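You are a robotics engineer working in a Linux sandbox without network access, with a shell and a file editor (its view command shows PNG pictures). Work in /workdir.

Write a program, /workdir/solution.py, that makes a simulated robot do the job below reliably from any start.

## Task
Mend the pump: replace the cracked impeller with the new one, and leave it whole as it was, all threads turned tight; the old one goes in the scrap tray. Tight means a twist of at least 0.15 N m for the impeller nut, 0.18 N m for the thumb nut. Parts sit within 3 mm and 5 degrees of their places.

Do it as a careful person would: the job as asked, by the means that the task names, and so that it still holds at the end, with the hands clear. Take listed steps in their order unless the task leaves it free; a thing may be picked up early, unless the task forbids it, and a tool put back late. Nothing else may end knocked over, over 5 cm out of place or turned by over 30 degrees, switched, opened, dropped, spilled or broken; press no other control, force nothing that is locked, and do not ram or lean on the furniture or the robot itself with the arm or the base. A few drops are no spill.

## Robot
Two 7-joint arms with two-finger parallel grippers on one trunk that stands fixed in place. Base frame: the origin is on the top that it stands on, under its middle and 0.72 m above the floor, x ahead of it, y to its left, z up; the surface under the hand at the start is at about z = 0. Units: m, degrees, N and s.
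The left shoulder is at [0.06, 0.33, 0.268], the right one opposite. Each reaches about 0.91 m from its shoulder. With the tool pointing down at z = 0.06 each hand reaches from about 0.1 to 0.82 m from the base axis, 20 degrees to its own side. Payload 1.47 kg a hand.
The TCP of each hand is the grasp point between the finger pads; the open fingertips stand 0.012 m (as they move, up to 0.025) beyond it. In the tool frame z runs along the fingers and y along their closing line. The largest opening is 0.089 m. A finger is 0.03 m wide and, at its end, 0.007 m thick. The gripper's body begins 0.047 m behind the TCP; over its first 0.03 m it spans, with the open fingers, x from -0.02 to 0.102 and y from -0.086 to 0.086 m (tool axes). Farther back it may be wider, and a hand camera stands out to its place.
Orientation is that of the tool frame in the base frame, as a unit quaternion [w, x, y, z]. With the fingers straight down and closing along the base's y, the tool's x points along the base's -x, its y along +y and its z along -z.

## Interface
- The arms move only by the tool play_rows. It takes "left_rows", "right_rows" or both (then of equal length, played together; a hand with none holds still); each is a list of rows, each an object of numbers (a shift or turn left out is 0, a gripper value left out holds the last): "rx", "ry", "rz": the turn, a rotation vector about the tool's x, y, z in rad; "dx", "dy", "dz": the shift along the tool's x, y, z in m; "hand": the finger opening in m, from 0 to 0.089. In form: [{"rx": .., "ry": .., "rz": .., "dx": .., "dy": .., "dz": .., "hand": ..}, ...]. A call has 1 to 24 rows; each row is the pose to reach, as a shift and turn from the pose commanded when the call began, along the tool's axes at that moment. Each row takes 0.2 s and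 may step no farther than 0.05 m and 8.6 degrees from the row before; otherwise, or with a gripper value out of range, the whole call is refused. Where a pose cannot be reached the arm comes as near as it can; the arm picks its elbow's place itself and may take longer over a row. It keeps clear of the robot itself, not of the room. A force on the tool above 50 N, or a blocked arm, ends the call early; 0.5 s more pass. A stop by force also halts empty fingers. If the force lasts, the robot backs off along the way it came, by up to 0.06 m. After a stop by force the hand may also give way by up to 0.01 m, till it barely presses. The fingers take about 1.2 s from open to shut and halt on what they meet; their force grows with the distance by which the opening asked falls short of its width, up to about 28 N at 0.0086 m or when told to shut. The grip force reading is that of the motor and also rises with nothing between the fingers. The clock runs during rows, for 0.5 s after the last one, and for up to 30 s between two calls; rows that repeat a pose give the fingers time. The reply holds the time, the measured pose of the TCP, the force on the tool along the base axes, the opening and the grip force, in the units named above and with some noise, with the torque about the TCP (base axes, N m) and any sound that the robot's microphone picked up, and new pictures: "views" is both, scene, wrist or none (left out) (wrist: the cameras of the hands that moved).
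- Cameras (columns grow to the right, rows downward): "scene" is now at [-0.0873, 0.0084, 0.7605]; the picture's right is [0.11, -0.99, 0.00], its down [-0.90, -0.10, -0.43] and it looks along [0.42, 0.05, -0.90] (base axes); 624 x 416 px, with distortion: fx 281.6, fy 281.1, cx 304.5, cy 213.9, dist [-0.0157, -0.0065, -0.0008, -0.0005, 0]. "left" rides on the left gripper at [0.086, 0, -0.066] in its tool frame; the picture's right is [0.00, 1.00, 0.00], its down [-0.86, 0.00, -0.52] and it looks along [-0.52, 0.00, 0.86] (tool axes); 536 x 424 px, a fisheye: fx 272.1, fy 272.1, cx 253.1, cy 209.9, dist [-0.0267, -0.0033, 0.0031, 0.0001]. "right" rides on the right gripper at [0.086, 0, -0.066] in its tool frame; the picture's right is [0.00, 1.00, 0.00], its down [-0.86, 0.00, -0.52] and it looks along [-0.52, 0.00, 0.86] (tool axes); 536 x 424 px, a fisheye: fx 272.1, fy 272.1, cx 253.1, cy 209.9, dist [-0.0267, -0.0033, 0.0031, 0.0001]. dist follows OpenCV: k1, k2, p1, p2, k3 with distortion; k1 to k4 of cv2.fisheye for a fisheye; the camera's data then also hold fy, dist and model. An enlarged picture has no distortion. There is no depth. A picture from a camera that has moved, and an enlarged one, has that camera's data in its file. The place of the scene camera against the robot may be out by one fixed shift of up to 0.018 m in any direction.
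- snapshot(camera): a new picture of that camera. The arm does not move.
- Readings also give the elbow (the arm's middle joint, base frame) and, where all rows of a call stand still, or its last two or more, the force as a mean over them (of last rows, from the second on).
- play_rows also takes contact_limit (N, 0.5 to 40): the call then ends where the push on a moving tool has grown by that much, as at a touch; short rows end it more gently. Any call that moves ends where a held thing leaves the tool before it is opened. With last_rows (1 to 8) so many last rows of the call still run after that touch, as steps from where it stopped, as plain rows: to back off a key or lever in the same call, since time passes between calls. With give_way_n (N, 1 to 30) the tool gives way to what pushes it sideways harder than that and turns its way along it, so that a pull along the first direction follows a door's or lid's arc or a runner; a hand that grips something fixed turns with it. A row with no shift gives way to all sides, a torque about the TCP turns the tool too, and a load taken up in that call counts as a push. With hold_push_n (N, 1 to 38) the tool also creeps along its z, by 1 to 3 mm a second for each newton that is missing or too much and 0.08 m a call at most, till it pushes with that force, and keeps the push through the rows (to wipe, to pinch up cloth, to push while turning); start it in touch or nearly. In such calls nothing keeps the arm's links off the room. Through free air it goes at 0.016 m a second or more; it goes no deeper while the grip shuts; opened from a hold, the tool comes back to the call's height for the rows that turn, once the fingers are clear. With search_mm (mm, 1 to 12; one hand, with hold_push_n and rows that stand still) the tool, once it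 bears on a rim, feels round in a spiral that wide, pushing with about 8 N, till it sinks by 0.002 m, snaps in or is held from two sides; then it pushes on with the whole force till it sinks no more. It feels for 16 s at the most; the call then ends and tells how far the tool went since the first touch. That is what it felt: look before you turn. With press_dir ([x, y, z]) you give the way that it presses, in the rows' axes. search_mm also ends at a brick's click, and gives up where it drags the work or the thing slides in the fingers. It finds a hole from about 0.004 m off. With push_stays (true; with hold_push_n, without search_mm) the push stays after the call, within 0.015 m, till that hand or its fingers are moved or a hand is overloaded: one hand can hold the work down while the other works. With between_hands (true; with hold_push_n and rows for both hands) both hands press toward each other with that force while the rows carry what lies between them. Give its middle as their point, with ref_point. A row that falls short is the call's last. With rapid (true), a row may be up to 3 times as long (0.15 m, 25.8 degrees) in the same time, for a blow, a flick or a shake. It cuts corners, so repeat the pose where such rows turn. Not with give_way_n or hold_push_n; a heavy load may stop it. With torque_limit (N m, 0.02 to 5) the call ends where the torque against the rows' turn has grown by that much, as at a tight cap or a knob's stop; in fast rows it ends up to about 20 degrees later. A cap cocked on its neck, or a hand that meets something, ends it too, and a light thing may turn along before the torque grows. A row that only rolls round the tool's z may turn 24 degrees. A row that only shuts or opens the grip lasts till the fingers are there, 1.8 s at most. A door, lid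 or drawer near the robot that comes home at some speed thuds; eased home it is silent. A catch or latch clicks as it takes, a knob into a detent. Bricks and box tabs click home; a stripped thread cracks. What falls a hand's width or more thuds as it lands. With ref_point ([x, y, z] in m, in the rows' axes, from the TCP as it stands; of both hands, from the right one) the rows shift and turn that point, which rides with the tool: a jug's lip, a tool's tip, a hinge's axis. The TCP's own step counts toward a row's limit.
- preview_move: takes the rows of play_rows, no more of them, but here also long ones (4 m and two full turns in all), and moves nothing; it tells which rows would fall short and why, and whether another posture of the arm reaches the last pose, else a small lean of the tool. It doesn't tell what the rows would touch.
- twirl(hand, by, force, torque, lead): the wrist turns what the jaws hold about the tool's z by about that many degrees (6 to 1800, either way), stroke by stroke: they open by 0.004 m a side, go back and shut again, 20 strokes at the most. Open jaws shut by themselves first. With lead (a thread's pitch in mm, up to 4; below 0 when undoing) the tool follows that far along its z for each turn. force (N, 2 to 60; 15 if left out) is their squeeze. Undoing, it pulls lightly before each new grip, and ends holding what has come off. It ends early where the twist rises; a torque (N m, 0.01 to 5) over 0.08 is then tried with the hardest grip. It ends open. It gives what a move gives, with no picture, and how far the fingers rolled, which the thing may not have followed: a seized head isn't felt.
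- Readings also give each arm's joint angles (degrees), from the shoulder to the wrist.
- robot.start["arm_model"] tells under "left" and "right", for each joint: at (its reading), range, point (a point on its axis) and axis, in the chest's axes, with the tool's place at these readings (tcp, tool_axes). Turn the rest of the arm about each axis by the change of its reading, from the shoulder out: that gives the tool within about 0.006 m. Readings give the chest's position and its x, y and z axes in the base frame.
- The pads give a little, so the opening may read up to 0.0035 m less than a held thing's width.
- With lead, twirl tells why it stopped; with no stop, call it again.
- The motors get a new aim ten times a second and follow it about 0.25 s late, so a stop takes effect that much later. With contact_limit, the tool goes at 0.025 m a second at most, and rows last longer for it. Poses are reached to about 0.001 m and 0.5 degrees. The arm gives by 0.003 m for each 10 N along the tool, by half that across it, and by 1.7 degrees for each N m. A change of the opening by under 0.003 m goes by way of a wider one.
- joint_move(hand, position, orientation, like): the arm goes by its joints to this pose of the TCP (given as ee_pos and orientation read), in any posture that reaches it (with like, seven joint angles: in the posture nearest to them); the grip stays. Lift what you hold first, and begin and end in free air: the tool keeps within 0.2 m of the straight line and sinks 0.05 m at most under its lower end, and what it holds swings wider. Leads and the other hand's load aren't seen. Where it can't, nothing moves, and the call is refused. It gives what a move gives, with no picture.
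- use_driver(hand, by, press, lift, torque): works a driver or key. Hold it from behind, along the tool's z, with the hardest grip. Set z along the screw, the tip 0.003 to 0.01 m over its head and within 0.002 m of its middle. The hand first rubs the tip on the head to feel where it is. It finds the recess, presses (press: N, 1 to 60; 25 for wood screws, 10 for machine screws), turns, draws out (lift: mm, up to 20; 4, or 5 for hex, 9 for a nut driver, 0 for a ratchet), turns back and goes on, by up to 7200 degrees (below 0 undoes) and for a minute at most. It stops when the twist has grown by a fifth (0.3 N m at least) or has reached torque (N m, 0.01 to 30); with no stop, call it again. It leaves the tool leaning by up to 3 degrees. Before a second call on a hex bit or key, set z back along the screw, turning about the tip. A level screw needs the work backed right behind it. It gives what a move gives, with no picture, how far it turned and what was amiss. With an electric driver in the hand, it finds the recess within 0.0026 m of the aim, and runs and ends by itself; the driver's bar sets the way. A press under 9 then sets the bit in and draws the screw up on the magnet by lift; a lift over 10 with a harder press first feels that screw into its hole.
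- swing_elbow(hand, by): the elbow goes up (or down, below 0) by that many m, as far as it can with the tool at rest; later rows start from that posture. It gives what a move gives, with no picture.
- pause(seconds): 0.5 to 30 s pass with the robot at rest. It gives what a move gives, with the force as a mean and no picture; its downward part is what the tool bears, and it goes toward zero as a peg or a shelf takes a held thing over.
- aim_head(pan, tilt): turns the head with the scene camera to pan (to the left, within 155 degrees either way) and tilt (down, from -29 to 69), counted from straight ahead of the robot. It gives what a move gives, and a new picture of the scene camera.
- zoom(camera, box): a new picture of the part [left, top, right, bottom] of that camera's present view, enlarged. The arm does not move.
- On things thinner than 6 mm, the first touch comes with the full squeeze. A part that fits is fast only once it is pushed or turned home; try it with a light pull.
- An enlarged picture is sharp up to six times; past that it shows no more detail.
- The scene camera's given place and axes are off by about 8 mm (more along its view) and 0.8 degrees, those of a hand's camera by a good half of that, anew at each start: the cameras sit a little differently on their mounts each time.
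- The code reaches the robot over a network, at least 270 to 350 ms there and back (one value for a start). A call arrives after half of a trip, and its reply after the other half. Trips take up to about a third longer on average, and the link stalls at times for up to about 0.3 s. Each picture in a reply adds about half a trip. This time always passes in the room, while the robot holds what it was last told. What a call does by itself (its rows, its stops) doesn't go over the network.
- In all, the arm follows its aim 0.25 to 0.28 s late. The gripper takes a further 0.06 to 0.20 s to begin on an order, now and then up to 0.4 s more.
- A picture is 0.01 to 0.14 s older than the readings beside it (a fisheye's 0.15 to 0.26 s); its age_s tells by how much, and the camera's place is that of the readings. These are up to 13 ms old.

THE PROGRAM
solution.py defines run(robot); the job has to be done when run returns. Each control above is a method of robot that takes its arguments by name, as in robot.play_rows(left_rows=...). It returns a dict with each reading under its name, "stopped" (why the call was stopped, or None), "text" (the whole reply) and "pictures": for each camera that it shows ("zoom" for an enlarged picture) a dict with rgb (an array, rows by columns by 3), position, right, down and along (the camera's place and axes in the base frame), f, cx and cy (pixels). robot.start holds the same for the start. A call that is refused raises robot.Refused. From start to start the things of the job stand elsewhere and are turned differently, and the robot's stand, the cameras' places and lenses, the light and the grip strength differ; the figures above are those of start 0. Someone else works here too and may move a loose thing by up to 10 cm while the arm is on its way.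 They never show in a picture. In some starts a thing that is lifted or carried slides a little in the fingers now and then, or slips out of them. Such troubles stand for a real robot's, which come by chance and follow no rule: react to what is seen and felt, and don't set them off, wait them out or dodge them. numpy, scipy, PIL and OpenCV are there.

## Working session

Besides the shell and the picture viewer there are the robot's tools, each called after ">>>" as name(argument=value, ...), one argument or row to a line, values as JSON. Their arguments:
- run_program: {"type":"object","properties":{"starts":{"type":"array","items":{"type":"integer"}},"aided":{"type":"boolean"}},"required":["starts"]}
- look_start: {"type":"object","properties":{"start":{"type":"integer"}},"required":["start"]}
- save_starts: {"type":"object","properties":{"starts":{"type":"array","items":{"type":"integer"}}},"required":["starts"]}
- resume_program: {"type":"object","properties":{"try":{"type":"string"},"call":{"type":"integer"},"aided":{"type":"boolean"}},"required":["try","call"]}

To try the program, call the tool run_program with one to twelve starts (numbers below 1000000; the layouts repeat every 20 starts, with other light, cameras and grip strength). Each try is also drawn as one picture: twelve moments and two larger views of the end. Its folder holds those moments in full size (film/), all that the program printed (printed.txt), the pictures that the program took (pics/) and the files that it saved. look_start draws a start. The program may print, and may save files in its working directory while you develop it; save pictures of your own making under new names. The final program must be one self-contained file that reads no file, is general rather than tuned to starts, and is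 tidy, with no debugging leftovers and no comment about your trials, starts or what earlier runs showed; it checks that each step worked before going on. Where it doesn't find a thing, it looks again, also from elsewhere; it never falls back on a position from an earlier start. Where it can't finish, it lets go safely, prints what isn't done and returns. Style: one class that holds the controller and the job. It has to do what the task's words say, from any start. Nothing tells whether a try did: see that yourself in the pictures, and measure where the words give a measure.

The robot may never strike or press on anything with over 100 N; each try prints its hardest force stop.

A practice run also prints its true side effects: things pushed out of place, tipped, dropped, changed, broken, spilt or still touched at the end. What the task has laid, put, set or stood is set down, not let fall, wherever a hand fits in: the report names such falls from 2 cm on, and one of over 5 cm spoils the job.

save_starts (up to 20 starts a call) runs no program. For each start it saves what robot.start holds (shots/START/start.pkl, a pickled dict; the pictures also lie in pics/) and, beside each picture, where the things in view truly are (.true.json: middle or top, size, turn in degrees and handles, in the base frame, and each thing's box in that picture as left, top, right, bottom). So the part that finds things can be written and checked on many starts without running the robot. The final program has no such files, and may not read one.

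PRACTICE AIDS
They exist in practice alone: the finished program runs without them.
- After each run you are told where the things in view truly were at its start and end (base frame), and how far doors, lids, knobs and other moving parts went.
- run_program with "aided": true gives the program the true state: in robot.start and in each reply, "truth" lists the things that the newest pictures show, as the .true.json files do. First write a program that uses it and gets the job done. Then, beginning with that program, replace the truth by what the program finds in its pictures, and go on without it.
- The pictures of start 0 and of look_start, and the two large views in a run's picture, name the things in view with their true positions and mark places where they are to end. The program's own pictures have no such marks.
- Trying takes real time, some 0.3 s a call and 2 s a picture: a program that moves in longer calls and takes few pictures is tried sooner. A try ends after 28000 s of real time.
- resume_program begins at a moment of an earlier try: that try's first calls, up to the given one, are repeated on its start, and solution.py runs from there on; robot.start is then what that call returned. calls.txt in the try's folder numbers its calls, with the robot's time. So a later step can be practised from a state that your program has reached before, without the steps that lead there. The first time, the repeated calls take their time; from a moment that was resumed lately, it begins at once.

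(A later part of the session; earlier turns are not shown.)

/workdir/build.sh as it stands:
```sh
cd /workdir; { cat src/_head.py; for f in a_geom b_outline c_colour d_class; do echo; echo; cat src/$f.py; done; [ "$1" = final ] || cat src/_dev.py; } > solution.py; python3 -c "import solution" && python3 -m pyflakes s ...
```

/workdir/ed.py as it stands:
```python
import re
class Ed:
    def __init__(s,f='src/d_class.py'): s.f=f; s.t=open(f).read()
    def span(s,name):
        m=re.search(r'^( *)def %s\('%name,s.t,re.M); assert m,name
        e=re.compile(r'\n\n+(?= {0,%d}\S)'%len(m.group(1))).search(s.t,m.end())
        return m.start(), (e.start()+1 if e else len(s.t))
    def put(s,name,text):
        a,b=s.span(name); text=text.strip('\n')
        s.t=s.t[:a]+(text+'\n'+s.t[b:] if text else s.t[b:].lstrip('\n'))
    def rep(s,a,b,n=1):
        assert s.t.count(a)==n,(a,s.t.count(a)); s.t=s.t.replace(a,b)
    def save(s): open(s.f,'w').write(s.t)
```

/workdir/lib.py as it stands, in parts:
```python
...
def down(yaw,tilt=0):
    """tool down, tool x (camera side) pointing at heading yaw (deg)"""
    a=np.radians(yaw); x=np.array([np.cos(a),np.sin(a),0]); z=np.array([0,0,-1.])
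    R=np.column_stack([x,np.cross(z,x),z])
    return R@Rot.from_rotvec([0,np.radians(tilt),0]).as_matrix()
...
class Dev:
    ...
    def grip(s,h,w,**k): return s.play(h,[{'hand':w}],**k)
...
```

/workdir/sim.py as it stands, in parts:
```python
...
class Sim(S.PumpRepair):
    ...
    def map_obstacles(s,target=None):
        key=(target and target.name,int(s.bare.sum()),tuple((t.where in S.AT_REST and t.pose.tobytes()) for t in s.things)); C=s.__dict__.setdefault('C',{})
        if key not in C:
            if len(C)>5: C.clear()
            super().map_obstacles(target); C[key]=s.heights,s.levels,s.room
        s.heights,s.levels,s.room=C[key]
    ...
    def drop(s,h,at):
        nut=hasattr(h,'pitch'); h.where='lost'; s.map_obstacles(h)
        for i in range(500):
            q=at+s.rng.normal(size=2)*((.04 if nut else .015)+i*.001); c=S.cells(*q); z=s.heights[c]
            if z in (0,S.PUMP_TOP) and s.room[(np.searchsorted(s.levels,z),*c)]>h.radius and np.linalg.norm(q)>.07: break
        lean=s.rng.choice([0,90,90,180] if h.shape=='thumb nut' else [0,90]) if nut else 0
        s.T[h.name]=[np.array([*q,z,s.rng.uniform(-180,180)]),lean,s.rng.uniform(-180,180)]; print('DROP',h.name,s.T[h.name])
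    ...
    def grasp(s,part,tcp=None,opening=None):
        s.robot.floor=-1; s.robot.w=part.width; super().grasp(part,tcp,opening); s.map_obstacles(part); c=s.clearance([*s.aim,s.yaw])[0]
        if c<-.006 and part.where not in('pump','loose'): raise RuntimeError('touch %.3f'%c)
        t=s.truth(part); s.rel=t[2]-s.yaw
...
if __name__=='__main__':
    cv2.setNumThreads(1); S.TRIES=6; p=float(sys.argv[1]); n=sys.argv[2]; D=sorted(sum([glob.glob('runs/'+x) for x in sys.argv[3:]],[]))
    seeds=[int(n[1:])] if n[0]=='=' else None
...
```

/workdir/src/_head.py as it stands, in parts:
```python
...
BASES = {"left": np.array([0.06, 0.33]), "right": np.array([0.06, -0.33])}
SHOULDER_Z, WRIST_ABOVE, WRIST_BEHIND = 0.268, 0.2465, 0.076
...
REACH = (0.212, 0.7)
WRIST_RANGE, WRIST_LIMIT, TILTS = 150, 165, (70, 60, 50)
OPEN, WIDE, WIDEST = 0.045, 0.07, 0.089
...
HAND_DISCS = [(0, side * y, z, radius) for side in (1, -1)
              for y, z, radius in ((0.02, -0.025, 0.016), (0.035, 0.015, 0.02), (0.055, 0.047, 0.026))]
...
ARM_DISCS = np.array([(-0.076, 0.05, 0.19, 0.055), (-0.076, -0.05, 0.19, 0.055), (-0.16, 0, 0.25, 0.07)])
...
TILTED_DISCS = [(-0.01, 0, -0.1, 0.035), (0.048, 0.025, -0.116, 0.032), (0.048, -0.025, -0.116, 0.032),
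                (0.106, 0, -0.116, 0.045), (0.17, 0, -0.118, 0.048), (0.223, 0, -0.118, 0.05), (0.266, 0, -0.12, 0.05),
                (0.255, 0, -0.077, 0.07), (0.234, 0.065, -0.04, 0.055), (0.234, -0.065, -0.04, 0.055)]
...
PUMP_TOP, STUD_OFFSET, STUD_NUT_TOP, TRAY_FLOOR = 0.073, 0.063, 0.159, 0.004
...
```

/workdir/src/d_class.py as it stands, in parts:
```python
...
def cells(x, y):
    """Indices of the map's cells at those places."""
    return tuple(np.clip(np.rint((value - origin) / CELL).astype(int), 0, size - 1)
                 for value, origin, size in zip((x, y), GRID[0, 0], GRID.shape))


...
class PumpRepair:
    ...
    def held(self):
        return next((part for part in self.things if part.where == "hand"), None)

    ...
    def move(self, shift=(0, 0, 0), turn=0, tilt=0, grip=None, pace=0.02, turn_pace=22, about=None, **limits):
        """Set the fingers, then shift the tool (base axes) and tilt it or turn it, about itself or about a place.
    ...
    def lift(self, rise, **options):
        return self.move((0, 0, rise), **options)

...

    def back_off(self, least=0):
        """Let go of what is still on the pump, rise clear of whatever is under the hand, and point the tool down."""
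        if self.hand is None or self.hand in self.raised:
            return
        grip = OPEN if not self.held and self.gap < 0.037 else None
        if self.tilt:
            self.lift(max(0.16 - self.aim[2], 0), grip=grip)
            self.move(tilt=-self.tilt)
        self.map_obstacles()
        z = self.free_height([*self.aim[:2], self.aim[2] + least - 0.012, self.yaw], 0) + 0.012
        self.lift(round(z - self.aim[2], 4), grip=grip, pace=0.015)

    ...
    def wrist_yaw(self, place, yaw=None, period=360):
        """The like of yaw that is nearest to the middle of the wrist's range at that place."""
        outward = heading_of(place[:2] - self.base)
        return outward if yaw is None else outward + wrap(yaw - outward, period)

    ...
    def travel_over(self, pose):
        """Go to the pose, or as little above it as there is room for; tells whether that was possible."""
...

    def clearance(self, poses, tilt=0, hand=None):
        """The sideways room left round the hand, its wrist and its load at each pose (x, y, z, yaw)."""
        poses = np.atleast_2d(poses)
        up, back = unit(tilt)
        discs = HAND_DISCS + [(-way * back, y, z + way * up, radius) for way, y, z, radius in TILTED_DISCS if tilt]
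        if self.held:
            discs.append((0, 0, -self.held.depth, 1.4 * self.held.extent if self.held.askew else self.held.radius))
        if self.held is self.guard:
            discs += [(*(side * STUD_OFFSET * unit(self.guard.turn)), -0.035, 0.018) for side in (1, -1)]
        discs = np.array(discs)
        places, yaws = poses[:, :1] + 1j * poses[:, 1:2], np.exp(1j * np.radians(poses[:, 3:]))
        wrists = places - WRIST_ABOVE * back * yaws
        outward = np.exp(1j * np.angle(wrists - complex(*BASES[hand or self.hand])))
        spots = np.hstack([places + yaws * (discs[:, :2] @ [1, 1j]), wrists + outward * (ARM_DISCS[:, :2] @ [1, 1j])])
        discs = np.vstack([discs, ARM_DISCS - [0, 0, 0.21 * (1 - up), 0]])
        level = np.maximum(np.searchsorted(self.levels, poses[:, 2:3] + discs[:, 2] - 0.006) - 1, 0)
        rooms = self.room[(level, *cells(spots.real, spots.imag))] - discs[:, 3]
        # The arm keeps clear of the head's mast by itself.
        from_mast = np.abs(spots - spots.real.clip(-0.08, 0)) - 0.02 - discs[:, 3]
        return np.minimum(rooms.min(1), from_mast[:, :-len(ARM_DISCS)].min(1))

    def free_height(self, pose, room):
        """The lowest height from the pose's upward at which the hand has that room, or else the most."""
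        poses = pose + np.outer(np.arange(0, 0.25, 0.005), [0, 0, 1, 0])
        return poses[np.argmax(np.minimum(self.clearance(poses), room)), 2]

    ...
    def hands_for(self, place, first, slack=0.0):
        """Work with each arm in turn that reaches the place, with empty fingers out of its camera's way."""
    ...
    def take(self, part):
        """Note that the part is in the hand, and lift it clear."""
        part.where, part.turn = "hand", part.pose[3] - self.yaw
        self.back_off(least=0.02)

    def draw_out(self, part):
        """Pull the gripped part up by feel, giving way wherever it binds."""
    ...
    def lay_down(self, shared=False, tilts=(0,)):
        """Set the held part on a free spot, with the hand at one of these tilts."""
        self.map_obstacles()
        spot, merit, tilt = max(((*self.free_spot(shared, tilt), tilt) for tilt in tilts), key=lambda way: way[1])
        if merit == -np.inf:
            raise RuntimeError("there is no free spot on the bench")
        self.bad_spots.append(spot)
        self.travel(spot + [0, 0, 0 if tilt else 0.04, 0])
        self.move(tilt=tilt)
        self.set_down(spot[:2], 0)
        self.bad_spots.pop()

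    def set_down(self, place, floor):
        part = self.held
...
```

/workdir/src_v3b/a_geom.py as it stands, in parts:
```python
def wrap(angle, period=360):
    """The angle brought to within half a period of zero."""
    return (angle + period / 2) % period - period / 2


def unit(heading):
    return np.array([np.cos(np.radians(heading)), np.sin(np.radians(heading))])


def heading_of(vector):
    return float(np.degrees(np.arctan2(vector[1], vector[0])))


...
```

```bash
cd /workdir && python3 - <<'EOF'
from ed import Ed
e=Ed()
e.rep('''            stops[:, 3] = stops[:, 3] if yaw is None else yaw
            if all(abs(stop[3] - self.wrist_yaw(stop)) <= WRIST_LIMIT + 1 for stop in stops):
                routes.append([start, *stops, goal])
''','''            outward = np.array([self.wrist_yaw(stop) for stop in stops])
            stops[:, 3] = np.clip(stops[:, 3] if yaw is None else yaw, outward - WRIST_LIMIT, outward + WRIST_LIMIT)
            routes.append([start, *stops, goal])
''')
e.save()
EOF
bash build.sh; time OMP_NUM_THREADS=1 timeout 570 python3 sim.py 0.2 2 '015_*' '016_start[12578]' | cut -c1-330
```

```text
1476 solution.py
015_start0 0 FAIL Not done: take off the guard; take off the im 61 z0.30 ['DROP guard [array([ 0.173,  0.2  ,  0.073, 10.552]), 0, 102.8828522569707]'] {'there is no free spot on the bench': 11}
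015_start0 1 FAIL Not done: fit the far thumb nut 223 z0.27 ['DROP far thumb nut [array([   0.238,    0.124,    0.073, -115.714]), np.int64(90), -37.34778160188489]'] {'the far thumb nut lies where no hand fits in': 5}
015_start10 100 FAIL Not done: fit the impeller nut; fit the guard 130 z0.24 ['DROP impeller nut [array([  0.293,   0.168,   0.073, 120.432]), np.int64(0), -153.93633190255483]'] {'the impeller nut lies where no hand fits in': 5}
015_start10 101 FAIL Not done: fit the impeller nut; fit the guard 90 z0.24 ['DROP impeller nut [array([  0.286,   0.227,   0.073, 169.144]), np.int64(0), 122.49387143265625]'] {'the impeller nut lies where no hand fits in': 4}
015_start14 300 FAIL Not done: fit the near thumb nut; fit the far 155 z0.27 ['DROP near thumb nut [array([  0.149,  -0.02 ,   0.073, -19.368]), np.int64(90), -135.89299110900228]'] {'the near thumb nut lies where no hand fits in': 5}
015_start15 400 FAIL Not done: take off the impeller nut; see how  68 z0.22 ['DROP impeller nut [array([  0.198,  -0.153,   0.073, -94.284]), np.int64(0), -129.1281724233851]'] {'the impeller nut lies where no hand fits in': 5}
015_start15 401 FAIL Not done: fit the impeller nut; fit the guard 260 z0.26 ['DROP impeller nut [array([ 0.169, -0.222,  0.073,  9.737]), np.int64(90), -172.07469591190699]'] {'the impeller nut lies where no hand fits in': 1}
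015_start16 501 FAIL Not done: fit the impeller nut; fit the guard 117 z0.32 ['DROP impeller nut [array([ 0.162,  0.055,  0.073, 15.742]), np.int64(90), 15.412296008743994]'] {'the impeller nut lies where no hand fits in': 4}
015_start17 601 FAIL Not done: fit the far thumb nut 157 z0.27 ['DROP far thumb nut [array([   0.376,    0.166,    0.   , -145.991]), np.int64(90), 128.2024062758378]'] {'touch -0.007': 4, 'touch -0.013': 1}
015_start19 800 FAIL Not done: fit the far thumb nut 158 z0.27 ['DROP far thumb nut [array([  0.207,   0.272,   0.073, 136.991]), np.int64(0), -1.8794935867414893]'] {'the far thumb nut lies where no hand fits in': 5}
015_start4 900 FAIL Not done: take off the near thumb nut; take o 82 z0.18 ['DROP near thumb nut [array([   0.202,    0.087,    0.   , -110.927]), np.int64(90), 2.4750862130862856]'] {'touch -0.010': 4, 'touch -0.009': 1}
015_start6 1001 FAIL Not done: fit the near thumb nut; fit the far 124 z0.27 ['DROP near thumb nut [array([  0.213,   0.027,   0.073, -85.624]), np.int64(180), 59.77403267585552]'] {'touch -0.011': 4, 'touch -0.009': 1}
015_start9 1100 FAIL Not done: take off the near thumb nut; take o 53 z0.18 ['DROP near thumb nut [array([ 0.239,  0.112,  0.073, 18.992]), np.int64(0), -73.98850875761542]'] {'the near thumb nut lies where no hand fits in': 5}
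016_start1 1200 FAIL Not done: fit the far thumb nut 191 z0.27 ['DROP far thumb nut [array([  0.253,   0.194,   0.   , -37.13 ]), np.int64(90), -34.39599108046386]'] {'touch -0.009': 3, 'touch -0.012': 2}
016_start1 1201 FAIL Not done: take off the near thumb nut; take o 92 z0.20 ['DROP near thumb nut [array([ 0.117,  0.003,  0.   , 23.476]), np.int64(90), 178.8536773319965]'] {'touch -0.008': 4, 'touch -0.012': 1}
016_start2 1301 FAIL Not done: fit the far thumb nut 201 z0.27 ['DROP far thumb nut [array([ 0.362,  0.152,  0.   , 57.473]), np.int64(90), 29.88691571365797]'] {}
016_start5 1400 FAIL Not done: fit the far thumb nut 213 z0.27 ['DROP far thumb nut [array([  0.305,   0.102,   0.073, 166.369]), np.int64(180), -50.556117957019495]'] {'the far thumb nut lies where no hand fits in': 5}
016_start5 1401 FAIL Not done: fit the impeller nut; fit the guard 90 z0.22 ['DROP impeller nut [array([ 0.259,  0.058,  0.073, 52.221]), np.int64(0), -130.23649506545163]'] {'the impeller nut lies where no hand fits in': 5}
016_start7 1500 FAIL Not done: take off the far thumb nut; take of 112 z0.21 ['DROP far thumb nut [array([  0.268,   0.169,   0.073, -69.204]), np.int64(90), -19.34755440089873]'] {'the far thumb nut lies where no hand fits in': 5}
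016_start8 1600 FAIL Not done: take off the impeller nut; see how  74 z0.21 ['DROP impeller nut [array([  0.181,   0.087,   0.073, -54.051]), np.int64(0), -145.33886179172254]'] {'the impeller nut lies where no hand fits in': 5}
016_start8 1601 FAIL Not done: take off the impeller nut; see how  61 z0.21 ['DROP impeller nut [array([ 0.139,  0.146,  0.073, 96.36 ]), np.int64(90), -57.57485119698886]'] {'the impeller nut lies where no hand fits in': 5}
13 of 34 drops 173
real	4m18.603s
user	8m19.829s
sys	0m9.261s
```

```bash
cd /workdir && cat > t15.py <<'EOF'
# slip events: where the hand was, where the part was next seen
import re,glob,sys
for d in sorted(sum([glob.glob('runs/%s_*'%a) for a in sys.argv[1:]],[])):
    L=open(d+'/log.txt').read().split('\n'); lifts=sum('back_off<take' in l or ('lift<back_off' in l and i and ('grasp<pick_up' in L[i-1] or 'draw_out' in L[i-1] or 'on_thread' in L[i-1])) for i,l in enumerate(L)); print(d[5:],'lifts',lifts)
    for i,l in enumerate(L):
        if l.startswith('Trouble') and 'no longer' in l:
            P=[(m.group(1),m.group(2),m.group(3)) for m in (re.search(r'^\[\d+\] (\d+) (\S+) .*?[lr] \[([^\]]*)\] yaw',x) for x in L[max(i-4,0):i]) if m and 'feel' not in m.group(2)]
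            nx=next((x for x in L[i:i+80] if 'LIE' in x),''); m=re.search(r'foot \[(.*?)\] lean (\d+)',nx)
            f=lambda s:','.join('%d'%float(v) for v in s.split())
            print('    ',l.split("'")[1][:24].ljust(24),' -> '.join(f(p[2]) for p in P[-2:]),P[-1][1][:9],'| lands',m and f(m.group(1)),m and m.group(2))
EOF
python3 t15.py 014 015 016
```

```text
014_start0 lifts 0
     take off the guard       319,209,115 -> 319,209,115 check_hol | lands None None
     fit the impeller nut     250,19,308 -> 250,19,308 check_hol | lands None None
014_start3 lifts 0
015_start0 lifts 19
     fit the far thumb nut    380,171,157 -> 380,171,156 joint_mov | lands 341,82,16 102
     fit the far thumb nut    318,-248,89 -> 200,-109,98 joint_mov | lands 292,-146,15 93
015_start10 lifts 13
     take off the guard       240,199,197 -> 240,199,197 move<lift | lands 240,198,72 1
     put the cracked impeller 325,-212,314 -> 415,431,323 joint_mov | lands 588,27,-1 1
015_start13 lifts 12
015_start14 lifts 0
015_start15 lifts 19
     take off the far thumb n 380,-170,77 -> 379,-170,74 move<lift | lands 450,-133,16 136
     take off the far thumb n 449,-125,58 -> 449,-125,58 move<lift | lands 458,-123,16 136
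     take off the far thumb n 466,-124,77 -> 148,99,105 joint_mov | lands 212,29,12 93
     take off the far thumb n 132,117,80 -> 139,111,95 joint_mov | lands 114,104,6 85
015_start16 lifts 11
015_start17 lifts 0
015_start18 lifts 5
015_start19 lifts 13
015_start4 lifts 5
     take off the cracked imp 239,182,153 -> 240,183,224 move<lift | lands 239,183,98 180
015_start6 lifts 24
     fit the near thumb nut   179,-69,157 -> 194,44,201 joint_mov | lands 146,-9,17 150
015_start9 lifts 12
     put the cracked impeller 401,148,63 -> 493,284,108 joint_mov | lands 442,200,-1 0
016_start0 lifts 0
016_start1 lifts 0
016_start11 lifts 11
016_start13 lifts 11
016_start14 lifts 13
016_start17 lifts 0
016_start18 lifts 0
016_start2 lifts 11
016_start4 lifts 13
016_start5 lifts 12
     fit the new impeller     196,-91,63 -> 196,-92,174 joint_mov | lands 200,-73,0 0
016_start7 lifts 33
016_start8 lifts 31
     fit the impeller nut     204,20,178 -> 206,38,184 joint_mov | lands 242,42,1 1
     fit the near thumb nut   279,-29,177 -> 161,103,207 joint_mov | lands 193,257,19 178
```

```bash
cd /workdir && python3 - <<'EOF'
from ed import Ed
e=Ed()
e.put('rescue','''
    def tight_grip(self, part, tcp, heading):
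        """The pose about the tcp at which the hand fits in best, turned to the heading if there is one, and its room."""
        yaws = self.wrist_yaw(tcp) + np.arange(-WRIST_LIMIT, WRIST_LIMIT + 1, 3)
        poses = np.array([[*(tcp[:2] + shift * unit(yaw)), tcp[2] + rise, yaw]
                          for yaw in yaws for shift in np.linspace(-0.009, 0.009, 5) for rise in (0, 0.006)])
        self.map_obstacles(part)
        rooms = self.clearance(poses)
        for spot in self.bad_spots:
            rooms -= 0.006 * (np.abs(poses - spot) < [0.004, 0.004, 0.01, 8]).all(1)
        aside = 0 if heading is None else np.abs(wrap(poses[:, 3] - heading))
        best = np.argmax(np.minimum(rooms, 0.006) + 0.01 * np.minimum(rooms, 0.03) - 1e-5 * aside
                         - 5e-5 * np.minimum(aside, 180 - aside) - 0.3 * np.linalg.norm(poses[:, :3] - tcp, axis=1))
        return poses[best], rooms[best]

    def rescue(self, part, foot, axes):
        """Pick up a part that lies askew or on the pump, and set it on the bench as upright as the wrist can."""
        lean, heading = np.degrees(np.arccos(axes[2, 2].clip(-1, 1))), heading_of(axes[:, 2])
        hold, opening = part.depth - 0.016, part.width + 0.018
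        if part.shape == "impeller" and lean > 60:
            hold, opening = 0.0095, WIDEST
        elif part is self.guard:
            hold += 0.011 * np.sin(np.radians(lean))
        tcp = foot + hold * axes[:, 2] + [0, 0, 0.016 if opening < WIDEST else 0.005]
        tcp[2] = max(tcp[2], 0.028 + PUMP_TOP * (tcp[2] > PUMP_TOP + 0.015))
        for _ in self.hands_for(tcp, self.worker):
            pose, room = self.tight_grip(part, tcp, heading if 15 < lean < 165 else None)
            if room > -0.025 and self.travel_over(pose + [0, 0, 0.03 + part.extent, 0]):
                break
        else:
            raise RuntimeError(f"the {part.name} lies where no hand fits in")
        part.pose = np.array([*foot, heading if lean > 15 else heading_of(axes[:, 0])])
        self.bad_spots.append(pose)
        self.grasp(part, pose[:3], opening)
        self.bad_spots.pop()
        part.askew = lean > 15
        self.draw_out(part)
        self.take(part)
        righting = (lean >= 165 or (lean > 30 and abs(wrap(pose[3] - heading)) < 30)) and self.hand == self.worker
        self.lay_down(self.hand != self.worker, np.minimum(lean, TILTS) if righting else [0])
''')
e.save()
e=Ed('sim.py'); e.rep("if z in (0,S.PUMP_TOP) and","if (z==0 or z==S.PUMP_TOP and s.rng.random()<.3) and"); e.rep("S.TRIES=6","S.TRIES=8"); e.save()
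EOF
bash build.sh; time OMP_NUM_THREADS=1 timeout 570 python3 sim.py 0.2 2 '015_*' '016_start[12578]' | cut -c1-330
```

```text
1482 solution.py
015_start0 0 FAIL Not done: take off the impeller nut; see how  135 z0.32 ['DROP impeller nut [array([   0.393,   -0.279,    0.   , -158.916]), np.int64(90), -58.99785820356226]'] {'there is no free spot on the bench': 1, 'the impeller nut lies where no hand fits in': 5}
015_start0 1 FAIL Not done: fit the far thumb nut 305 z0.27 ['DROP far thumb nut [array([   0.339,    0.053,    0.   , -153.652]), np.int64(90), -87.19087716117483]'] {'touch -0.016': 2, 'touch -0.020': 3}
015_start10 101 FAIL Not done: fit the far thumb nut 204 z0.27 ['DROP far thumb nut [array([  0.435,   0.243,   0.   , -15.048]), np.int64(0), 98.82983202703508]'] {'touch -0.007': 4, 'touch -0.008': 2}
015_start13 201 FAIL Not done: put the cracked impeller in the scr 146 z0.26 ['DROP cracked impeller [array([  0.207,   0.516,   0.   , -30.346]), 0, 59.54263253672855]'] {'touch -0.014': 6}
015_start14 300 FAIL Not done: fit the far thumb nut 217 z0.27 ['DROP far thumb nut [array([  0.39 ,  -0.294,   0.   , 168.455]), np.int64(90), 179.56280013506415]'] {'no clear way there is known': 1}
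015_start16 501 FAIL Not done: fit the near thumb nut; fit the far 201 z0.32 ['DROP near thumb nut [array([ 0.03 ,  0.073,  0.   , 41.654]), np.int64(180), -76.37316066753965]'] {'the near thumb nut lies where no hand fits in': 6}
015_start18 701 OK 102 z0.27 ['DROP new impeller [array([ 0.155,  0.024,  0.073, 24.666]), 0, -117.49151351702298]'] {'no clear way there is known': 1}
015_start19 800 FAIL Not done: fit the far thumb nut 164 z0.27 ['DROP far thumb nut [array([  0.101,   0.254,   0.   , 162.663]), np.int64(0), -156.96797825694955]'] {'the far thumb nut lies where no hand fits in': 7}
015_start19 801 FAIL Not done: take off the impeller nut; see how  187 z0.24 ['DROP impeller nut [array([  0.248,   0.084,   0.   , 174.928]), np.int64(90), -65.10992503754184]'] {'touch -0.008': 5, 'touch -0.009': 2}
015_start4 900 FAIL Not done: take off the near thumb nut; take o 102 z0.18 ['DROP near thumb nut [array([   0.202,    0.087,    0.   , -110.927]), np.int64(90), 2.4750862130862856]'] {'touch -0.011': 2, 'touch -0.010': 3, 'touch -0.009': 1, 'touch -0.014': 1}
015_start9 1100 FAIL Not done: take off the impeller nut; see how  207 z0.32 ['DROP impeller nut [array([ 0.441, -0.109,  0.   , 47.755]), np.int64(90), 74.68739423496683]'] {'the impeller nut lies where no hand fits in': 6}
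016_start1 1201 FAIL Not done: fit the far thumb nut 345 z0.32 ['DROP far thumb nut [array([   0.358,    0.014,    0.   , -105.781]), np.int64(0), 144.91246925123386]'] {'touch -0.023': 6, 'touch -0.019': 1}
016_start2 1300 FAIL Not done: fit the far thumb nut 299 z0.27 ['DROP far thumb nut [array([ 0.339, -0.207,  0.   , 61.507]), np.int64(90), -103.05211586679813]'] {}
016_start7 1500 FAIL Not done: take off the far thumb nut; take of 151 z0.21 ['DROP far thumb nut [array([  0.297,   0.218,   0.   , 120.25 ]), np.int64(90), 111.33054735801818]'] {'touch -0.008': 3, 'touch -0.007': 3, 'touch -0.011': 1}
016_start8 1600 FAIL Not done: take off the impeller nut; see how  127 z0.21 ['DROP impeller nut [array([ 0.292,  0.228,  0.   , 76.088]), np.int64(90), -53.87906457766479]'] {'touch -0.008': 2, 'touch -0.011': 3, 'touch -0.012': 2}
20 of 34 drops 220
real	6m41.909s
user	12m11.331s
sys	0m12.428s
```

```bash
cd /workdir && python3 - <<'EOF'
from ed import Ed
e=Ed('src/_head.py')
e.rep('WRIST_RANGE, WRIST_LIMIT, TILTS = 150, 165, (70, 60, 50)','WRIST_RANGE, WRIST_LIMIT = 150, 165\n# Tilts of the hand that stand a fallen part up, and the one that leans it away from something close behind it.\nTILTS, LEAN_AWAY = (70, 60, 50), -18')
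e.save()
e=Ed()
e.put('clearance','''
    def clearance(self, poses, tilt=0, hand=None):
        """The sideways room left round the hand, its wrist and its load at each pose (x, y, z, yaw)."""
        poses = np.atleast_2d(poses)
        up, back = unit(tilt)
        if tilt > 0:
            discs = HAND_DISCS + [(-way * back, y, z + way * up, radius) for way, y, z, radius in TILTED_DISCS]
        else:
            discs = [(x * up - z * back, y, z * up + x * back, radius) for x, y, z, radius in HAND_DISCS]
        if self.held:
            discs.append((0, 0, -self.held.depth, 1.4 * self.held.extent if self.held.askew else self.held.radius))
        if self.held is self.guard:
            discs += [(*(side * STUD_OFFSET * unit(self.guard.turn)), -0.035, 0.018) for side in (1, -1)]
        discs = np.array(discs)
        places, yaws = poses[:, :1] + 1j * poses[:, 1:2], np.exp(1j * np.radians(poses[:, 3:]))
        wrists = places - WRIST_ABOVE * back * yaws
        outward = np.exp(1j * np.angle(wrists - complex(*BASES[hand or self.hand])))
        spots = np.hstack([places + yaws * (discs[:, :2] @ [1, 1j]), wrists + outward * (ARM_DISCS[:, :2] @ [1, 1j])])
        discs = np.vstack([discs, ARM_DISCS - [0, 0, 0.21 * (1 - up), 0]])
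        level = np.maximum(np.searchsorted(self.levels, poses[:, 2:3] + discs[:, 2] - 0.006) - 1, 0)
        rooms = self.room[(level, *cells(spots.real, spots.imag))] - discs[:, 3]
        # The arm keeps clear of the head's mast by itself.
        from_mast = np.abs(spots - spots.real.clip(-0.08, 0)) - 0.02 - discs[:, 3]
        return np.minimum(rooms.min(1), from_mast[:, :-len(ARM_DISCS)].min(1))
''')
e.put('back_off','''
    def back_off(self, least=0):
        """Let go of what is still on the pump, rise clear of whatever is under the hand, and point the tool down."""
        if self.hand is None or self.hand in self.raised:
            return
        self.map_obstacles()
        z = max(self.aim[2] + least, 0.16 if self.tilt else 0)
        z = self.free_height([*self.aim[:2], z - 0.012, self.yaw], 0) + 0.012
        self.lift(round(z - self.aim[2], 4), grip=OPEN if not self.held and self.gap < 0.037 else None, pace=0.018)
        self.move(tilt=-self.tilt)
''')
e.put('tight_grip','''
    def tight_grip(self, tcp, heading, tilt):
        """The pose about the tcp at which the hand fits in best, turned to the heading if there is one, and its room."""
        yaws = self.wrist_yaw(tcp) + np.arange(-WRIST_LIMIT, WRIST_LIMIT + 1, 3)
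        poses = np.array([[*(tcp[:2] + shift * unit(yaw)), tcp[2] + rise, yaw]
                          for yaw in yaws for shift in np.linspace(-0.009, 0.009, 5) for rise in (0, 0.006)])
        rooms = self.clearance(poses, tilt)
        for spot in self.bad_spots:
            rooms -= 0.006 * (np.abs(poses - spot) < [0.006, 0.006, 0.01, 8]).all(1)
        aside = 0 if heading is None else np.abs(wrap(poses[:, 3] - heading))
        best = np.argmax(np.minimum(rooms, 0.006) + 0.01 * np.minimum(rooms, 0.03) - 1e-5 * aside
                         - 5e-5 * np.minimum(aside, 180 - aside) - 0.3 * np.linalg.norm(poses[:, :3] - tcp, axis=1))
        return poses[best], rooms[best]
''')
e.rep('''            pose, room = self.tight_grip(part, tcp, heading if 15 < lean < 165 else None)
''','''            self.map_obstacles(part)
            grips = [(*self.tight_grip(tcp, heading if 15 < lean < 165 else None, tilt), tilt) for tilt in (0, LEAN_AWAY)]
            pose, room, tilt = max(grips, key=lambda grip: min(grip[1], 0))
''')
e.rep('''        self.grasp(part, pose[:3], opening)
        self.bad_spots.pop()
        part.askew = lean > 15
''','''        self.move(tilt=tilt)
        self.grasp(part, pose[:3], opening)
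        self.bad_spots.pop()
        part.askew = lean > 15 or tilt != 0
''')
e.save()
e=Ed('sim.py'); e.rep("c=s.clearance([*s.aim,s.yaw])[0]","c=s.clearance([*s.aim,s.yaw],s.tilt)[0]"); e.rep("if c<-.006 and","if c<-.006 and part is not s.old and");  e.rep("S.TRIES=8","S.TRIES=12"); e.save()
EOF
bash build.sh; time OMP_NUM_THREADS=1 timeout 575 python3 sim.py 0.2 2 '015_*' '016_start[12578]' | cut -c1-330
```

```text
1487 solution.py
015_start0 0 FAIL Not done: take off the impeller nut; see how  197 z0.32 ['DROP impeller nut [array([   0.393,   -0.279,    0.   , -158.916]), np.int64(90), -58.99785820356226]'] {'there is no free spot on the bench': 1, 'the impeller nut lies where no hand fits in': 9}
015_start14 300 OK 277 z0.27 ['DROP far thumb nut [array([  0.229,  -0.07 ,   0.   , -88.004]), np.int64(90), 177.54248985629067]'] {'no clear way there is known': 1}
015_start16 501 FAIL Not done: fit the near thumb nut; fit the far 273 z0.32 ['DROP near thumb nut [array([ 0.03 ,  0.073,  0.   , 41.654]), np.int64(180), -76.37316066753965]'] {'the near thumb nut lies where no hand fits in': 10}
015_start18 701 OK 102 z0.27 ['DROP new impeller [array([ 0.155,  0.024,  0.073, 24.666]), 0, -117.49151351702298]'] {'no clear way there is known': 1}
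015_start19 800 FAIL Not done: fit the far thumb nut 215 z0.27 ['DROP far thumb nut [array([  0.101,   0.254,   0.   , 162.663]), np.int64(0), -156.96797825694955]'] {'touch -0.006': 4, 'touch -0.007': 2, 'touch -0.010': 2, 'touch -0.011': 2, 'touch -0.015': 1}
015_start4 900 OK 256 z0.28 ['DROP far thumb nut [array([   0.282,    0.04 ,    0.   , -125.6  ]), np.int64(90), -69.07729690103314]'] {'no clear way there is known': 1}
015_start9 1100 FAIL Not done: fit the impeller nut; fit the guard 178 z0.32 ['DROP impeller nut [array([   0.338,   -0.34 ,    0.   , -135.014]), np.int64(0), 71.1192996154376]'] {'not found (1 looks)': 11}
30 of 34 drops 262
real	7m30.527s
user	14m13.784s
sys	0m14.208s
```

>>> run_program(
  starts=[0,1,3,4,7,8,10,12,13,15,17,18],
  aided=true,
)

```text
start 0: the program ran to its end; ended at 1224 s after 526 calls; force stops 0; side effects: none; picture: runs/017_start0/film.png
truly, at the start (base frame, m): new impeller middle [0.121, -0.054, 0.015], turned 145.0 degrees; impeller guard middle [0.17, 0.113, 0.117], turned -135.0 degrees; impeller nut middle [0.17, 0.113, 0.12], turned -135.0 degrees; thumb nut middle [0.214, 0.158, 0.149], turned -135.0 degrees; thumb nut middle [0.125, 0.069, 0.149], turned -135.0 degrees; cracked impeller middle [0.168, 0.111, 0.095], turned -135.0 degrees; pump scrap top [0.449, 0.371, 0.004], turned -135.0 degrees; leaflet middle [0.497, 0.053, 0.133], turned -139.0 degrees; scrap tray middle [0.449, 0.371, 0.015], turned -135.0 degrees
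truly, at the end (base frame, m): new impeller middle [0.167, 0.111, 0.095], turned -135.0 degrees; impeller guard middle [0.171, 0.113, 0.116], turned -135.0 degrees; impeller nut middle [0.17, 0.113, 0.12], turned 104.0 degrees; thumb nut middle [0.214, 0.158, 0.149], turned 83.0 degrees; thumb nut middle [0.125, 0.069, 0.149], turned 15.0 degrees; cracked impeller middle [0.455, 0.374, 0.019], turned 7.0 degrees; pump scrap top [0.449, 0.371, 0.004], turned -135.0 degrees
The pump is mended. troubles 4

start 1: the program ran to its end; ended at 919 s after 385 calls; force stops 0; side effects: none; picture: runs/017_start1/film.png
truly, at the start (base frame, m): new impeller middle [0.204, -0.136, 0.015], turned -175.0 degrees; impeller guard middle [0.17, 0.113, 0.117], turned -135.0 degrees; impeller nut middle [0.17, 0.113, 0.12], turned -135.0 degrees; thumb nut middle [0.214, 0.158, 0.149], turned -135.0 degrees; thumb nut middle [0.125, 0.069, 0.149], turned -135.0 degrees; cracked impeller middle [0.168, 0.111, 0.095], turned -135.0 degrees; pump scrap top [0.449, 0.371, 0.004], turned -135.0 degrees; leaflet middle [0.559, 0.14, 0.133], turned -145.0 degrees; scrap tray middle [0.449, 0.371, 0.015], turned -135.0 degrees
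truly, at the end (base frame, m): new impeller middle [0.168, 0.112, 0.095], turned -135.0 degrees; impeller guard middle [0.17, 0.114, 0.116], turned -135.0 degrees; impeller nut middle [0.17, 0.113, 0.12], turned -109.0 degrees; thumb nut middle [0.214, 0.158, 0.149], turned 78.0 degrees; thumb nut middle [0.125, 0.069, 0.149], turned 88.0 degrees; cracked impeller middle [0.458, 0.374, 0.019], turned 7.0 degrees; pump scrap top [0.449, 0.371, 0.004], turned -135.0 degrees
The pump is mended. troubles 2

start 3: the program ran to its end; ended at 855 s after 349 calls; force stops 0; side effects: none; picture: runs/017_start3/film.png
truly, at the start (base frame, m): new impeller middle [0.245, -0.116, 0.015], turned -5.0 degrees; impeller guard middle [0.276, 0.148, 0.117], turned -135.0 degrees; impeller nut middle [0.276, 0.148, 0.12], turned -135.0 degrees; thumb nut middle [0.32, 0.193, 0.149], turned -135.0 degrees; thumb nut middle [0.231, 0.104, 0.149], turned -135.0 degrees; cracked impeller middle [0.274, 0.147, 0.095], turned -135.0 degrees; pump scrap top [0.555, 0.407, 0.004], turned -135.0 degrees; leaflet middle [0.64, 0.053, 0.133], turned -118.0 degrees; scrap tray middle [0.555, 0.407, 0.015], turned -135.0 degrees
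truly, at the end (base frame, m): new impeller middle [0.278, 0.147, 0.095], turned -15.0 degrees; impeller guard middle [0.276, 0.148, 0.116], turned -135.0 degrees; impeller nut middle [0.276, 0.148, 0.12], turned 94.0 degrees; thumb nut middle [0.32, 0.193, 0.149], turned 89.0 degrees; thumb nut middle [0.231, 0.104, 0.149], turned 88.0 degrees; cracked impeller middle [0.552, 0.406, 0.019], turned -171.0 degrees; pump scrap top [0.555, 0.407, 0.004], turned -135.0 degrees
The pump is mended. troubles 0

start 4: the program ran to its end; ended at 863 s after 346 calls; force stops 0; side effects: none; picture: runs/017_start4/film.png
truly, at the start (base frame, m): new impeller middle [0.19, -0.071, 0.015], turned -165.0 degrees; impeller guard middle [0.24, 0.184, 0.117], turned -135.0 degrees; impeller nut middle [0.24, 0.184, 0.12], turned -135.0 degrees; thumb nut middle [0.285, 0.228, 0.149], turned -135.0 degrees; thumb nut middle [0.196, 0.139, 0.149], turned -135.0 degrees; cracked impeller middle [0.239, 0.182, 0.095], turned -135.0 degrees; pump scrap top [0.52, 0.442, 0.004], turned -135.0 degrees; scrap tray middle [0.52, 0.442, 0.015], turned -135.0 degrees; leaflet middle [0.591, 0.145, 0.133], turned -137.0 degrees
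truly, at the end (base frame, m): new impeller middle [0.239, 0.186, 0.095], turned 105.0 degrees; impeller guard middle [0.241, 0.184, 0.116], turned -135.0 degrees; impeller nut middle [0.24, 0.184, 0.12], turned 124.0 degrees; thumb nut middle [0.285, 0.228, 0.149], turned 94.0 degrees; thumb nut middle [0.196, 0.139, 0.149], turned 60.0 degrees; cracked impeller middle [0.52, 0.439, 0.019], turned -167.0 degrees; pump scrap top [0.52, 0.442, 0.004], turned -135.0 degrees
The pump is mended. troubles 0

start 7: the program ran to its end; ended at 852 s after 344 calls; force stops 0; side effects: none; picture: runs/017_start7/film.png
truly, at the start (base frame, m): new impeller middle [0.22, -0.13, 0.015], turned -46.0 degrees; impeller guard middle [0.205, 0.148, 0.117], turned -135.0 degrees; impeller nut middle [0.205, 0.148, 0.12], turned -135.0 degrees; thumb nut middle [0.25, 0.193, 0.149], turned -135.0 degrees; thumb nut middle [0.161, 0.104, 0.149], turned -135.0 degrees; cracked impeller middle [0.203, 0.147, 0.095], turned -135.0 degrees; pump scrap top [0.484, 0.407, 0.004], turned -135.0 degrees; leaflet middle [0.564, 0.222, 0.133], turned -133.0 degrees
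truly, at the end (base frame, m): new impeller middle [0.204, 0.151, 0.095], turned 103.0 degrees; impeller guard middle [0.205, 0.15, 0.116], turned -135.0 degrees; impeller nut middle [0.205, 0.148, 0.12], turned 91.0 degrees; thumb nut middle [0.25, 0.193, 0.149], turned -55.0 degrees; thumb nut middle [0.161, 0.104, 0.149], turned 84.0 degrees; cracked impeller middle [0.489, 0.406, 0.019], turned 10.0 degrees; pump scrap top [0.484, 0.407, 0.004], turned -135.0 degrees
The pump is mended. troubles 0

start 8: the program ran to its end; ended at 885 s after 355 calls; force stops 0; side effects: none; picture: runs/017_start8/film.png
truly, at the start (base frame, m): new impeller middle [0.174, -0.038, 0.015], turned 56.0 degrees; impeller guard middle [0.205, 0.148, 0.117], turned -135.0 degrees; impeller nut middle [0.205, 0.148, 0.12], turned -135.0 degrees; thumb nut middle [0.25, 0.193, 0.149], turned -135.0 degrees; thumb nut middle [0.161, 0.104, 0.149], turned -135.0 degrees; cracked impeller middle [0.203, 0.147, 0.095], turned -135.0 degrees; pump scrap top [0.484, 0.407, 0.004], turned -135.0 degrees; leaflet middle [0.553, 0.152, 0.133], turned -135.0 degrees; scrap tray middle [0.484, 0.407, 0.015], turned -135.0 degrees
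truly, at the end (base frame, m): new impeller middle [0.208, 0.148, 0.095], turned -15.0 degrees; impeller guard middle [0.205, 0.149, 0.116], turned -135.0 degrees; impeller nut middle [0.205, 0.148, 0.12], turned 96.0 degrees; thumb nut middle [0.25, 0.193, 0.149], turned 5.0 degrees; thumb nut middle [0.161, 0.104, 0.149], turned -68.0 degrees; cracked impeller middle [0.488, 0.412, 0.019], turned 11.0 degrees; pump scrap top [0.484, 0.407, 0.004], turned -135.0 degrees
The pump is mended. troubles 1

start 10: the program ran to its end; ended at 916 s after 383 calls; force stops 0; side effects: none; picture: runs/017_start10/film.png
truly, at the start (base frame, m): new impeller middle [0.214, -0.057, 0.015], turned -42.0 degrees; impeller guard middle [0.24, 0.2, 0.117], turned -90.0 degrees; impeller nut middle [0.24, 0.2, 0.12], turned -90.0 degrees; thumb nut middle [0.24, 0.263, 0.149], turned -90.0 degrees; thumb nut middle [0.24, 0.137, 0.149], turned -90.0 degrees; cracked impeller middle [0.24, 0.197, 0.095], turned -90.0 degrees; pump scrap top [0.255, 0.58, 0.004], turned -90.0 degrees; leaflet middle [0.502, 0.398, 0.133], turned -78.0 degrees; scrap tray middle [0.255, 0.58, 0.015], turned -90.0 degrees
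truly, at the end (base frame, m): new impeller middle [0.238, 0.201, 0.095], turned 149.0 degrees; impeller guard middle [0.241, 0.2, 0.116], turned -90.0 degrees; impeller nut middle [0.24, 0.2, 0.12], turned 167.0 degrees; thumb nut middle [0.24, 0.263, 0.149], turned 129.0 degrees; thumb nut middle [0.24, 0.137, 0.149], turned -134.0 degrees; cracked impeller middle [0.259, 0.59, 0.019], turned 53.0 degrees; pump scrap top [0.255, 0.58, 0.004], turned -90.0 degrees
The pump is mended. troubles 1

start 12: the program ran to its end; ended at 1119 s after 480 calls; force stops 0; side effects: none; picture: runs/017_start12/film.png
truly, at the start (base frame, m): new impeller middle [0.244, -0.166, 0.015], turned -138.0 degrees; impeller guard middle [0.24, 0.113, 0.117], turned -135.0 degrees; impeller nut middle [0.24, 0.113, 0.12], turned -135.0 degrees; thumb nut middle [0.285, 0.158, 0.149], turned -135.0 degrees; thumb nut middle [0.196, 0.069, 0.149], turned -135.0 degrees; cracked impeller middle [0.239, 0.111, 0.095], turned -135.0 degrees; pump scrap top [0.52, 0.371, 0.004], turned -135.0 degrees; scrap tray middle [0.52, 0.371, 0.015], turned -135.0 degrees
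truly, at the end (base frame, m): new impeller middle [0.243, 0.113, 0.095], turned -15.0 degrees; impeller guard middle [0.24, 0.114, 0.116], turned -135.0 degrees; impeller nut middle [0.24, 0.113, 0.12], turned 87.0 degrees; thumb nut middle [0.285, 0.158, 0.149], turned -108.0 degrees; thumb nut middle [0.196, 0.069, 0.149], turned 84.0 degrees; cracked impeller middle [0.526, 0.379, 0.019], turned 6.0 degrees; pump scrap top [0.52, 0.371, 0.004], turned -135.0 degrees
The pump is mended. troubles 2

start 13: the program ran to its end; ended at 899 s after 374 calls; force stops 0; side effects: none; picture: runs/017_start13/film.png
truly, at the start (base frame, m): new impeller middle [0.177, -0.036, 0.015], turned -21.0 degrees; impeller guard middle [0.19, 0.15, 0.117], turned -90.0 degrees; impeller nut middle [0.19, 0.15, 0.12], turned -90.0 degrees; thumb nut middle [0.19, 0.213, 0.149], turned -90.0 degrees; thumb nut middle [0.19, 0.087, 0.149], turned -90.0 degrees; cracked impeller middle [0.19, 0.147, 0.095], turned -90.0 degrees; pump scrap top [0.205, 0.53, 0.004], turned -90.0 degrees; leaflet middle [0.47, 0.455, 0.133], turned -75.0 degrees; scrap tray middle [0.205, 0.53, 0.015], turned -90.0 degrees
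truly, at the end (base frame, m): new impeller middle [0.193, 0.152, 0.095], turned 31.0 degrees; impeller guard middle [0.19, 0.151, 0.116], turned -90.0 degrees; impeller nut middle [0.19, 0.15, 0.12], turned -157.0 degrees; thumb nut middle [0.19, 0.213, 0.149], turned 78.0 degrees; thumb nut middle [0.19, 0.087, 0.149], turned -130.0 degrees; cracked impeller middle [0.205, 0.532, 0.019], turned 54.0 degrees; pump scrap top [0.205, 0.53, 0.004], turned -90.0 degrees
The pump is mended. troubles 0

start 15: the program ran to its end; ended at 1112 s after 478 calls; force stops 0; side effects: none; picture: runs/017_start15/film.png
truly, at the start (base frame, m): new impeller middle [0.121, -0.04, 0.015], turned 117.0 degrees; impeller guard middle [0.219, -0.205, 0.117], turned 135.0 degrees; impeller nut middle [0.219, -0.205, 0.12], turned 135.0 degrees; thumb nut middle [0.264, -0.25, 0.149], turned 135.0 degrees; thumb nut middle [0.175, -0.161, 0.149], turned 135.0 degrees; cracked impeller middle [0.217, -0.203, 0.095], turned 135.0 degrees; pump scrap top [0.477, -0.484, 0.004], turned 135.0 degrees; leaflet middle [0.223, -0.627, 0.133], turned 131.0 degrees
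truly, at the end (base frame, m): new impeller middle [0.217, -0.203, 0.095], turned 134.0 degrees; impeller guard middle [0.219, -0.206, 0.116], turned 135.0 degrees; impeller nut middle [0.219, -0.205, 0.12], turned 143.0 degrees; thumb nut middle [0.264, -0.25, 0.149], turned 44.0 degrees; thumb nut middle [0.175, -0.161, 0.149], turned -9.0 degrees; cracked impeller middle [0.48, -0.483, 0.019], turned 22.0 degrees; pump scrap top [0.477, -0.484, 0.004], turned 135.0 degrees
The pump is mended. troubles 3

start 17: the program ran to its end; ended at 1041 s after 460 calls; force stops 0; side effects: none; picture: runs/017_start17/film.png
truly, at the start (base frame, m): new impeller middle [0.11, -0.111, 0.015], turned 57.0 degrees; impeller guard middle [0.134, 0.078, 0.117], turned -135.0 degrees; impeller nut middle [0.134, 0.078, 0.12], turned -135.0 degrees; thumb nut middle [0.179, 0.122, 0.149], turned -135.0 degrees; thumb nut middle [0.09, 0.033, 0.149], turned -135.0 degrees; cracked impeller middle [0.133, 0.076, 0.095], turned -135.0 degrees; pump scrap top [0.414, 0.336, 0.004], turned -135.0 degrees; leaflet middle [0.572, 0.17, 0.133], turned -143.0 degrees; scrap tray middle [0.414, 0.336, 0.015], turned -135.0 degrees
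truly, at the end (base frame, m): new impeller middle [0.136, 0.077, 0.095], turned -14.0 degrees; impeller guard middle [0.135, 0.079, 0.116], turned -135.0 degrees; impeller nut middle [0.134, 0.078, 0.12], turned 89.0 degrees; thumb nut middle [0.179, 0.122, 0.149], turned 159.0 degrees; thumb nut middle [0.09, 0.033, 0.149], turned -127.0 degrees; cracked impeller middle [0.417, 0.336, 0.019], turned -179.0 degrees; pump scrap top [0.414, 0.336, 0.004], turned -135.0 degrees
The pump is mended. troubles 1

start 18: the program ran to its end; ended at 846 s after 351 calls; force stops 0; side effects: none; picture: runs/017_start18/film.png
truly, at the start (base frame, m): new impeller middle [0.105, -0.037, 0.015], turned -141.0 degrees; impeller guard middle [0.17, 0.113, 0.117], turned -135.0 degrees; impeller nut middle [0.17, 0.113, 0.12], turned -135.0 degrees; thumb nut middle [0.214, 0.158, 0.149], turned -135.0 degrees; thumb nut middle [0.125, 0.069, 0.149], turned -135.0 degrees; cracked impeller middle [0.168, 0.111, 0.095], turned -135.0 degrees; pump scrap top [0.449, 0.371, 0.004], turned -135.0 degrees; scrap tray middle [0.449, 0.371, 0.015], turned -135.0 degrees; leaflet middle [0.518, 0.034, 0.133], turned -140.0 degrees
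truly, at the end (base frame, m): new impeller middle [0.168, 0.111, 0.095], turned -135.0 degrees; impeller guard middle [0.17, 0.112, 0.116], turned -135.0 degrees; impeller nut middle [0.17, 0.113, 0.12], turned 109.0 degrees; thumb nut middle [0.214, 0.158, 0.149], turned 80.0 degrees; thumb nut middle [0.125, 0.069, 0.149], turned -165.0 degrees; cracked impeller middle [0.457, 0.375, 0.019], turned 7.0 degrees; pump scrap top [0.449, 0.371, 0.004], turned -135.0 degrees
The pump is mended. troubles 0
```

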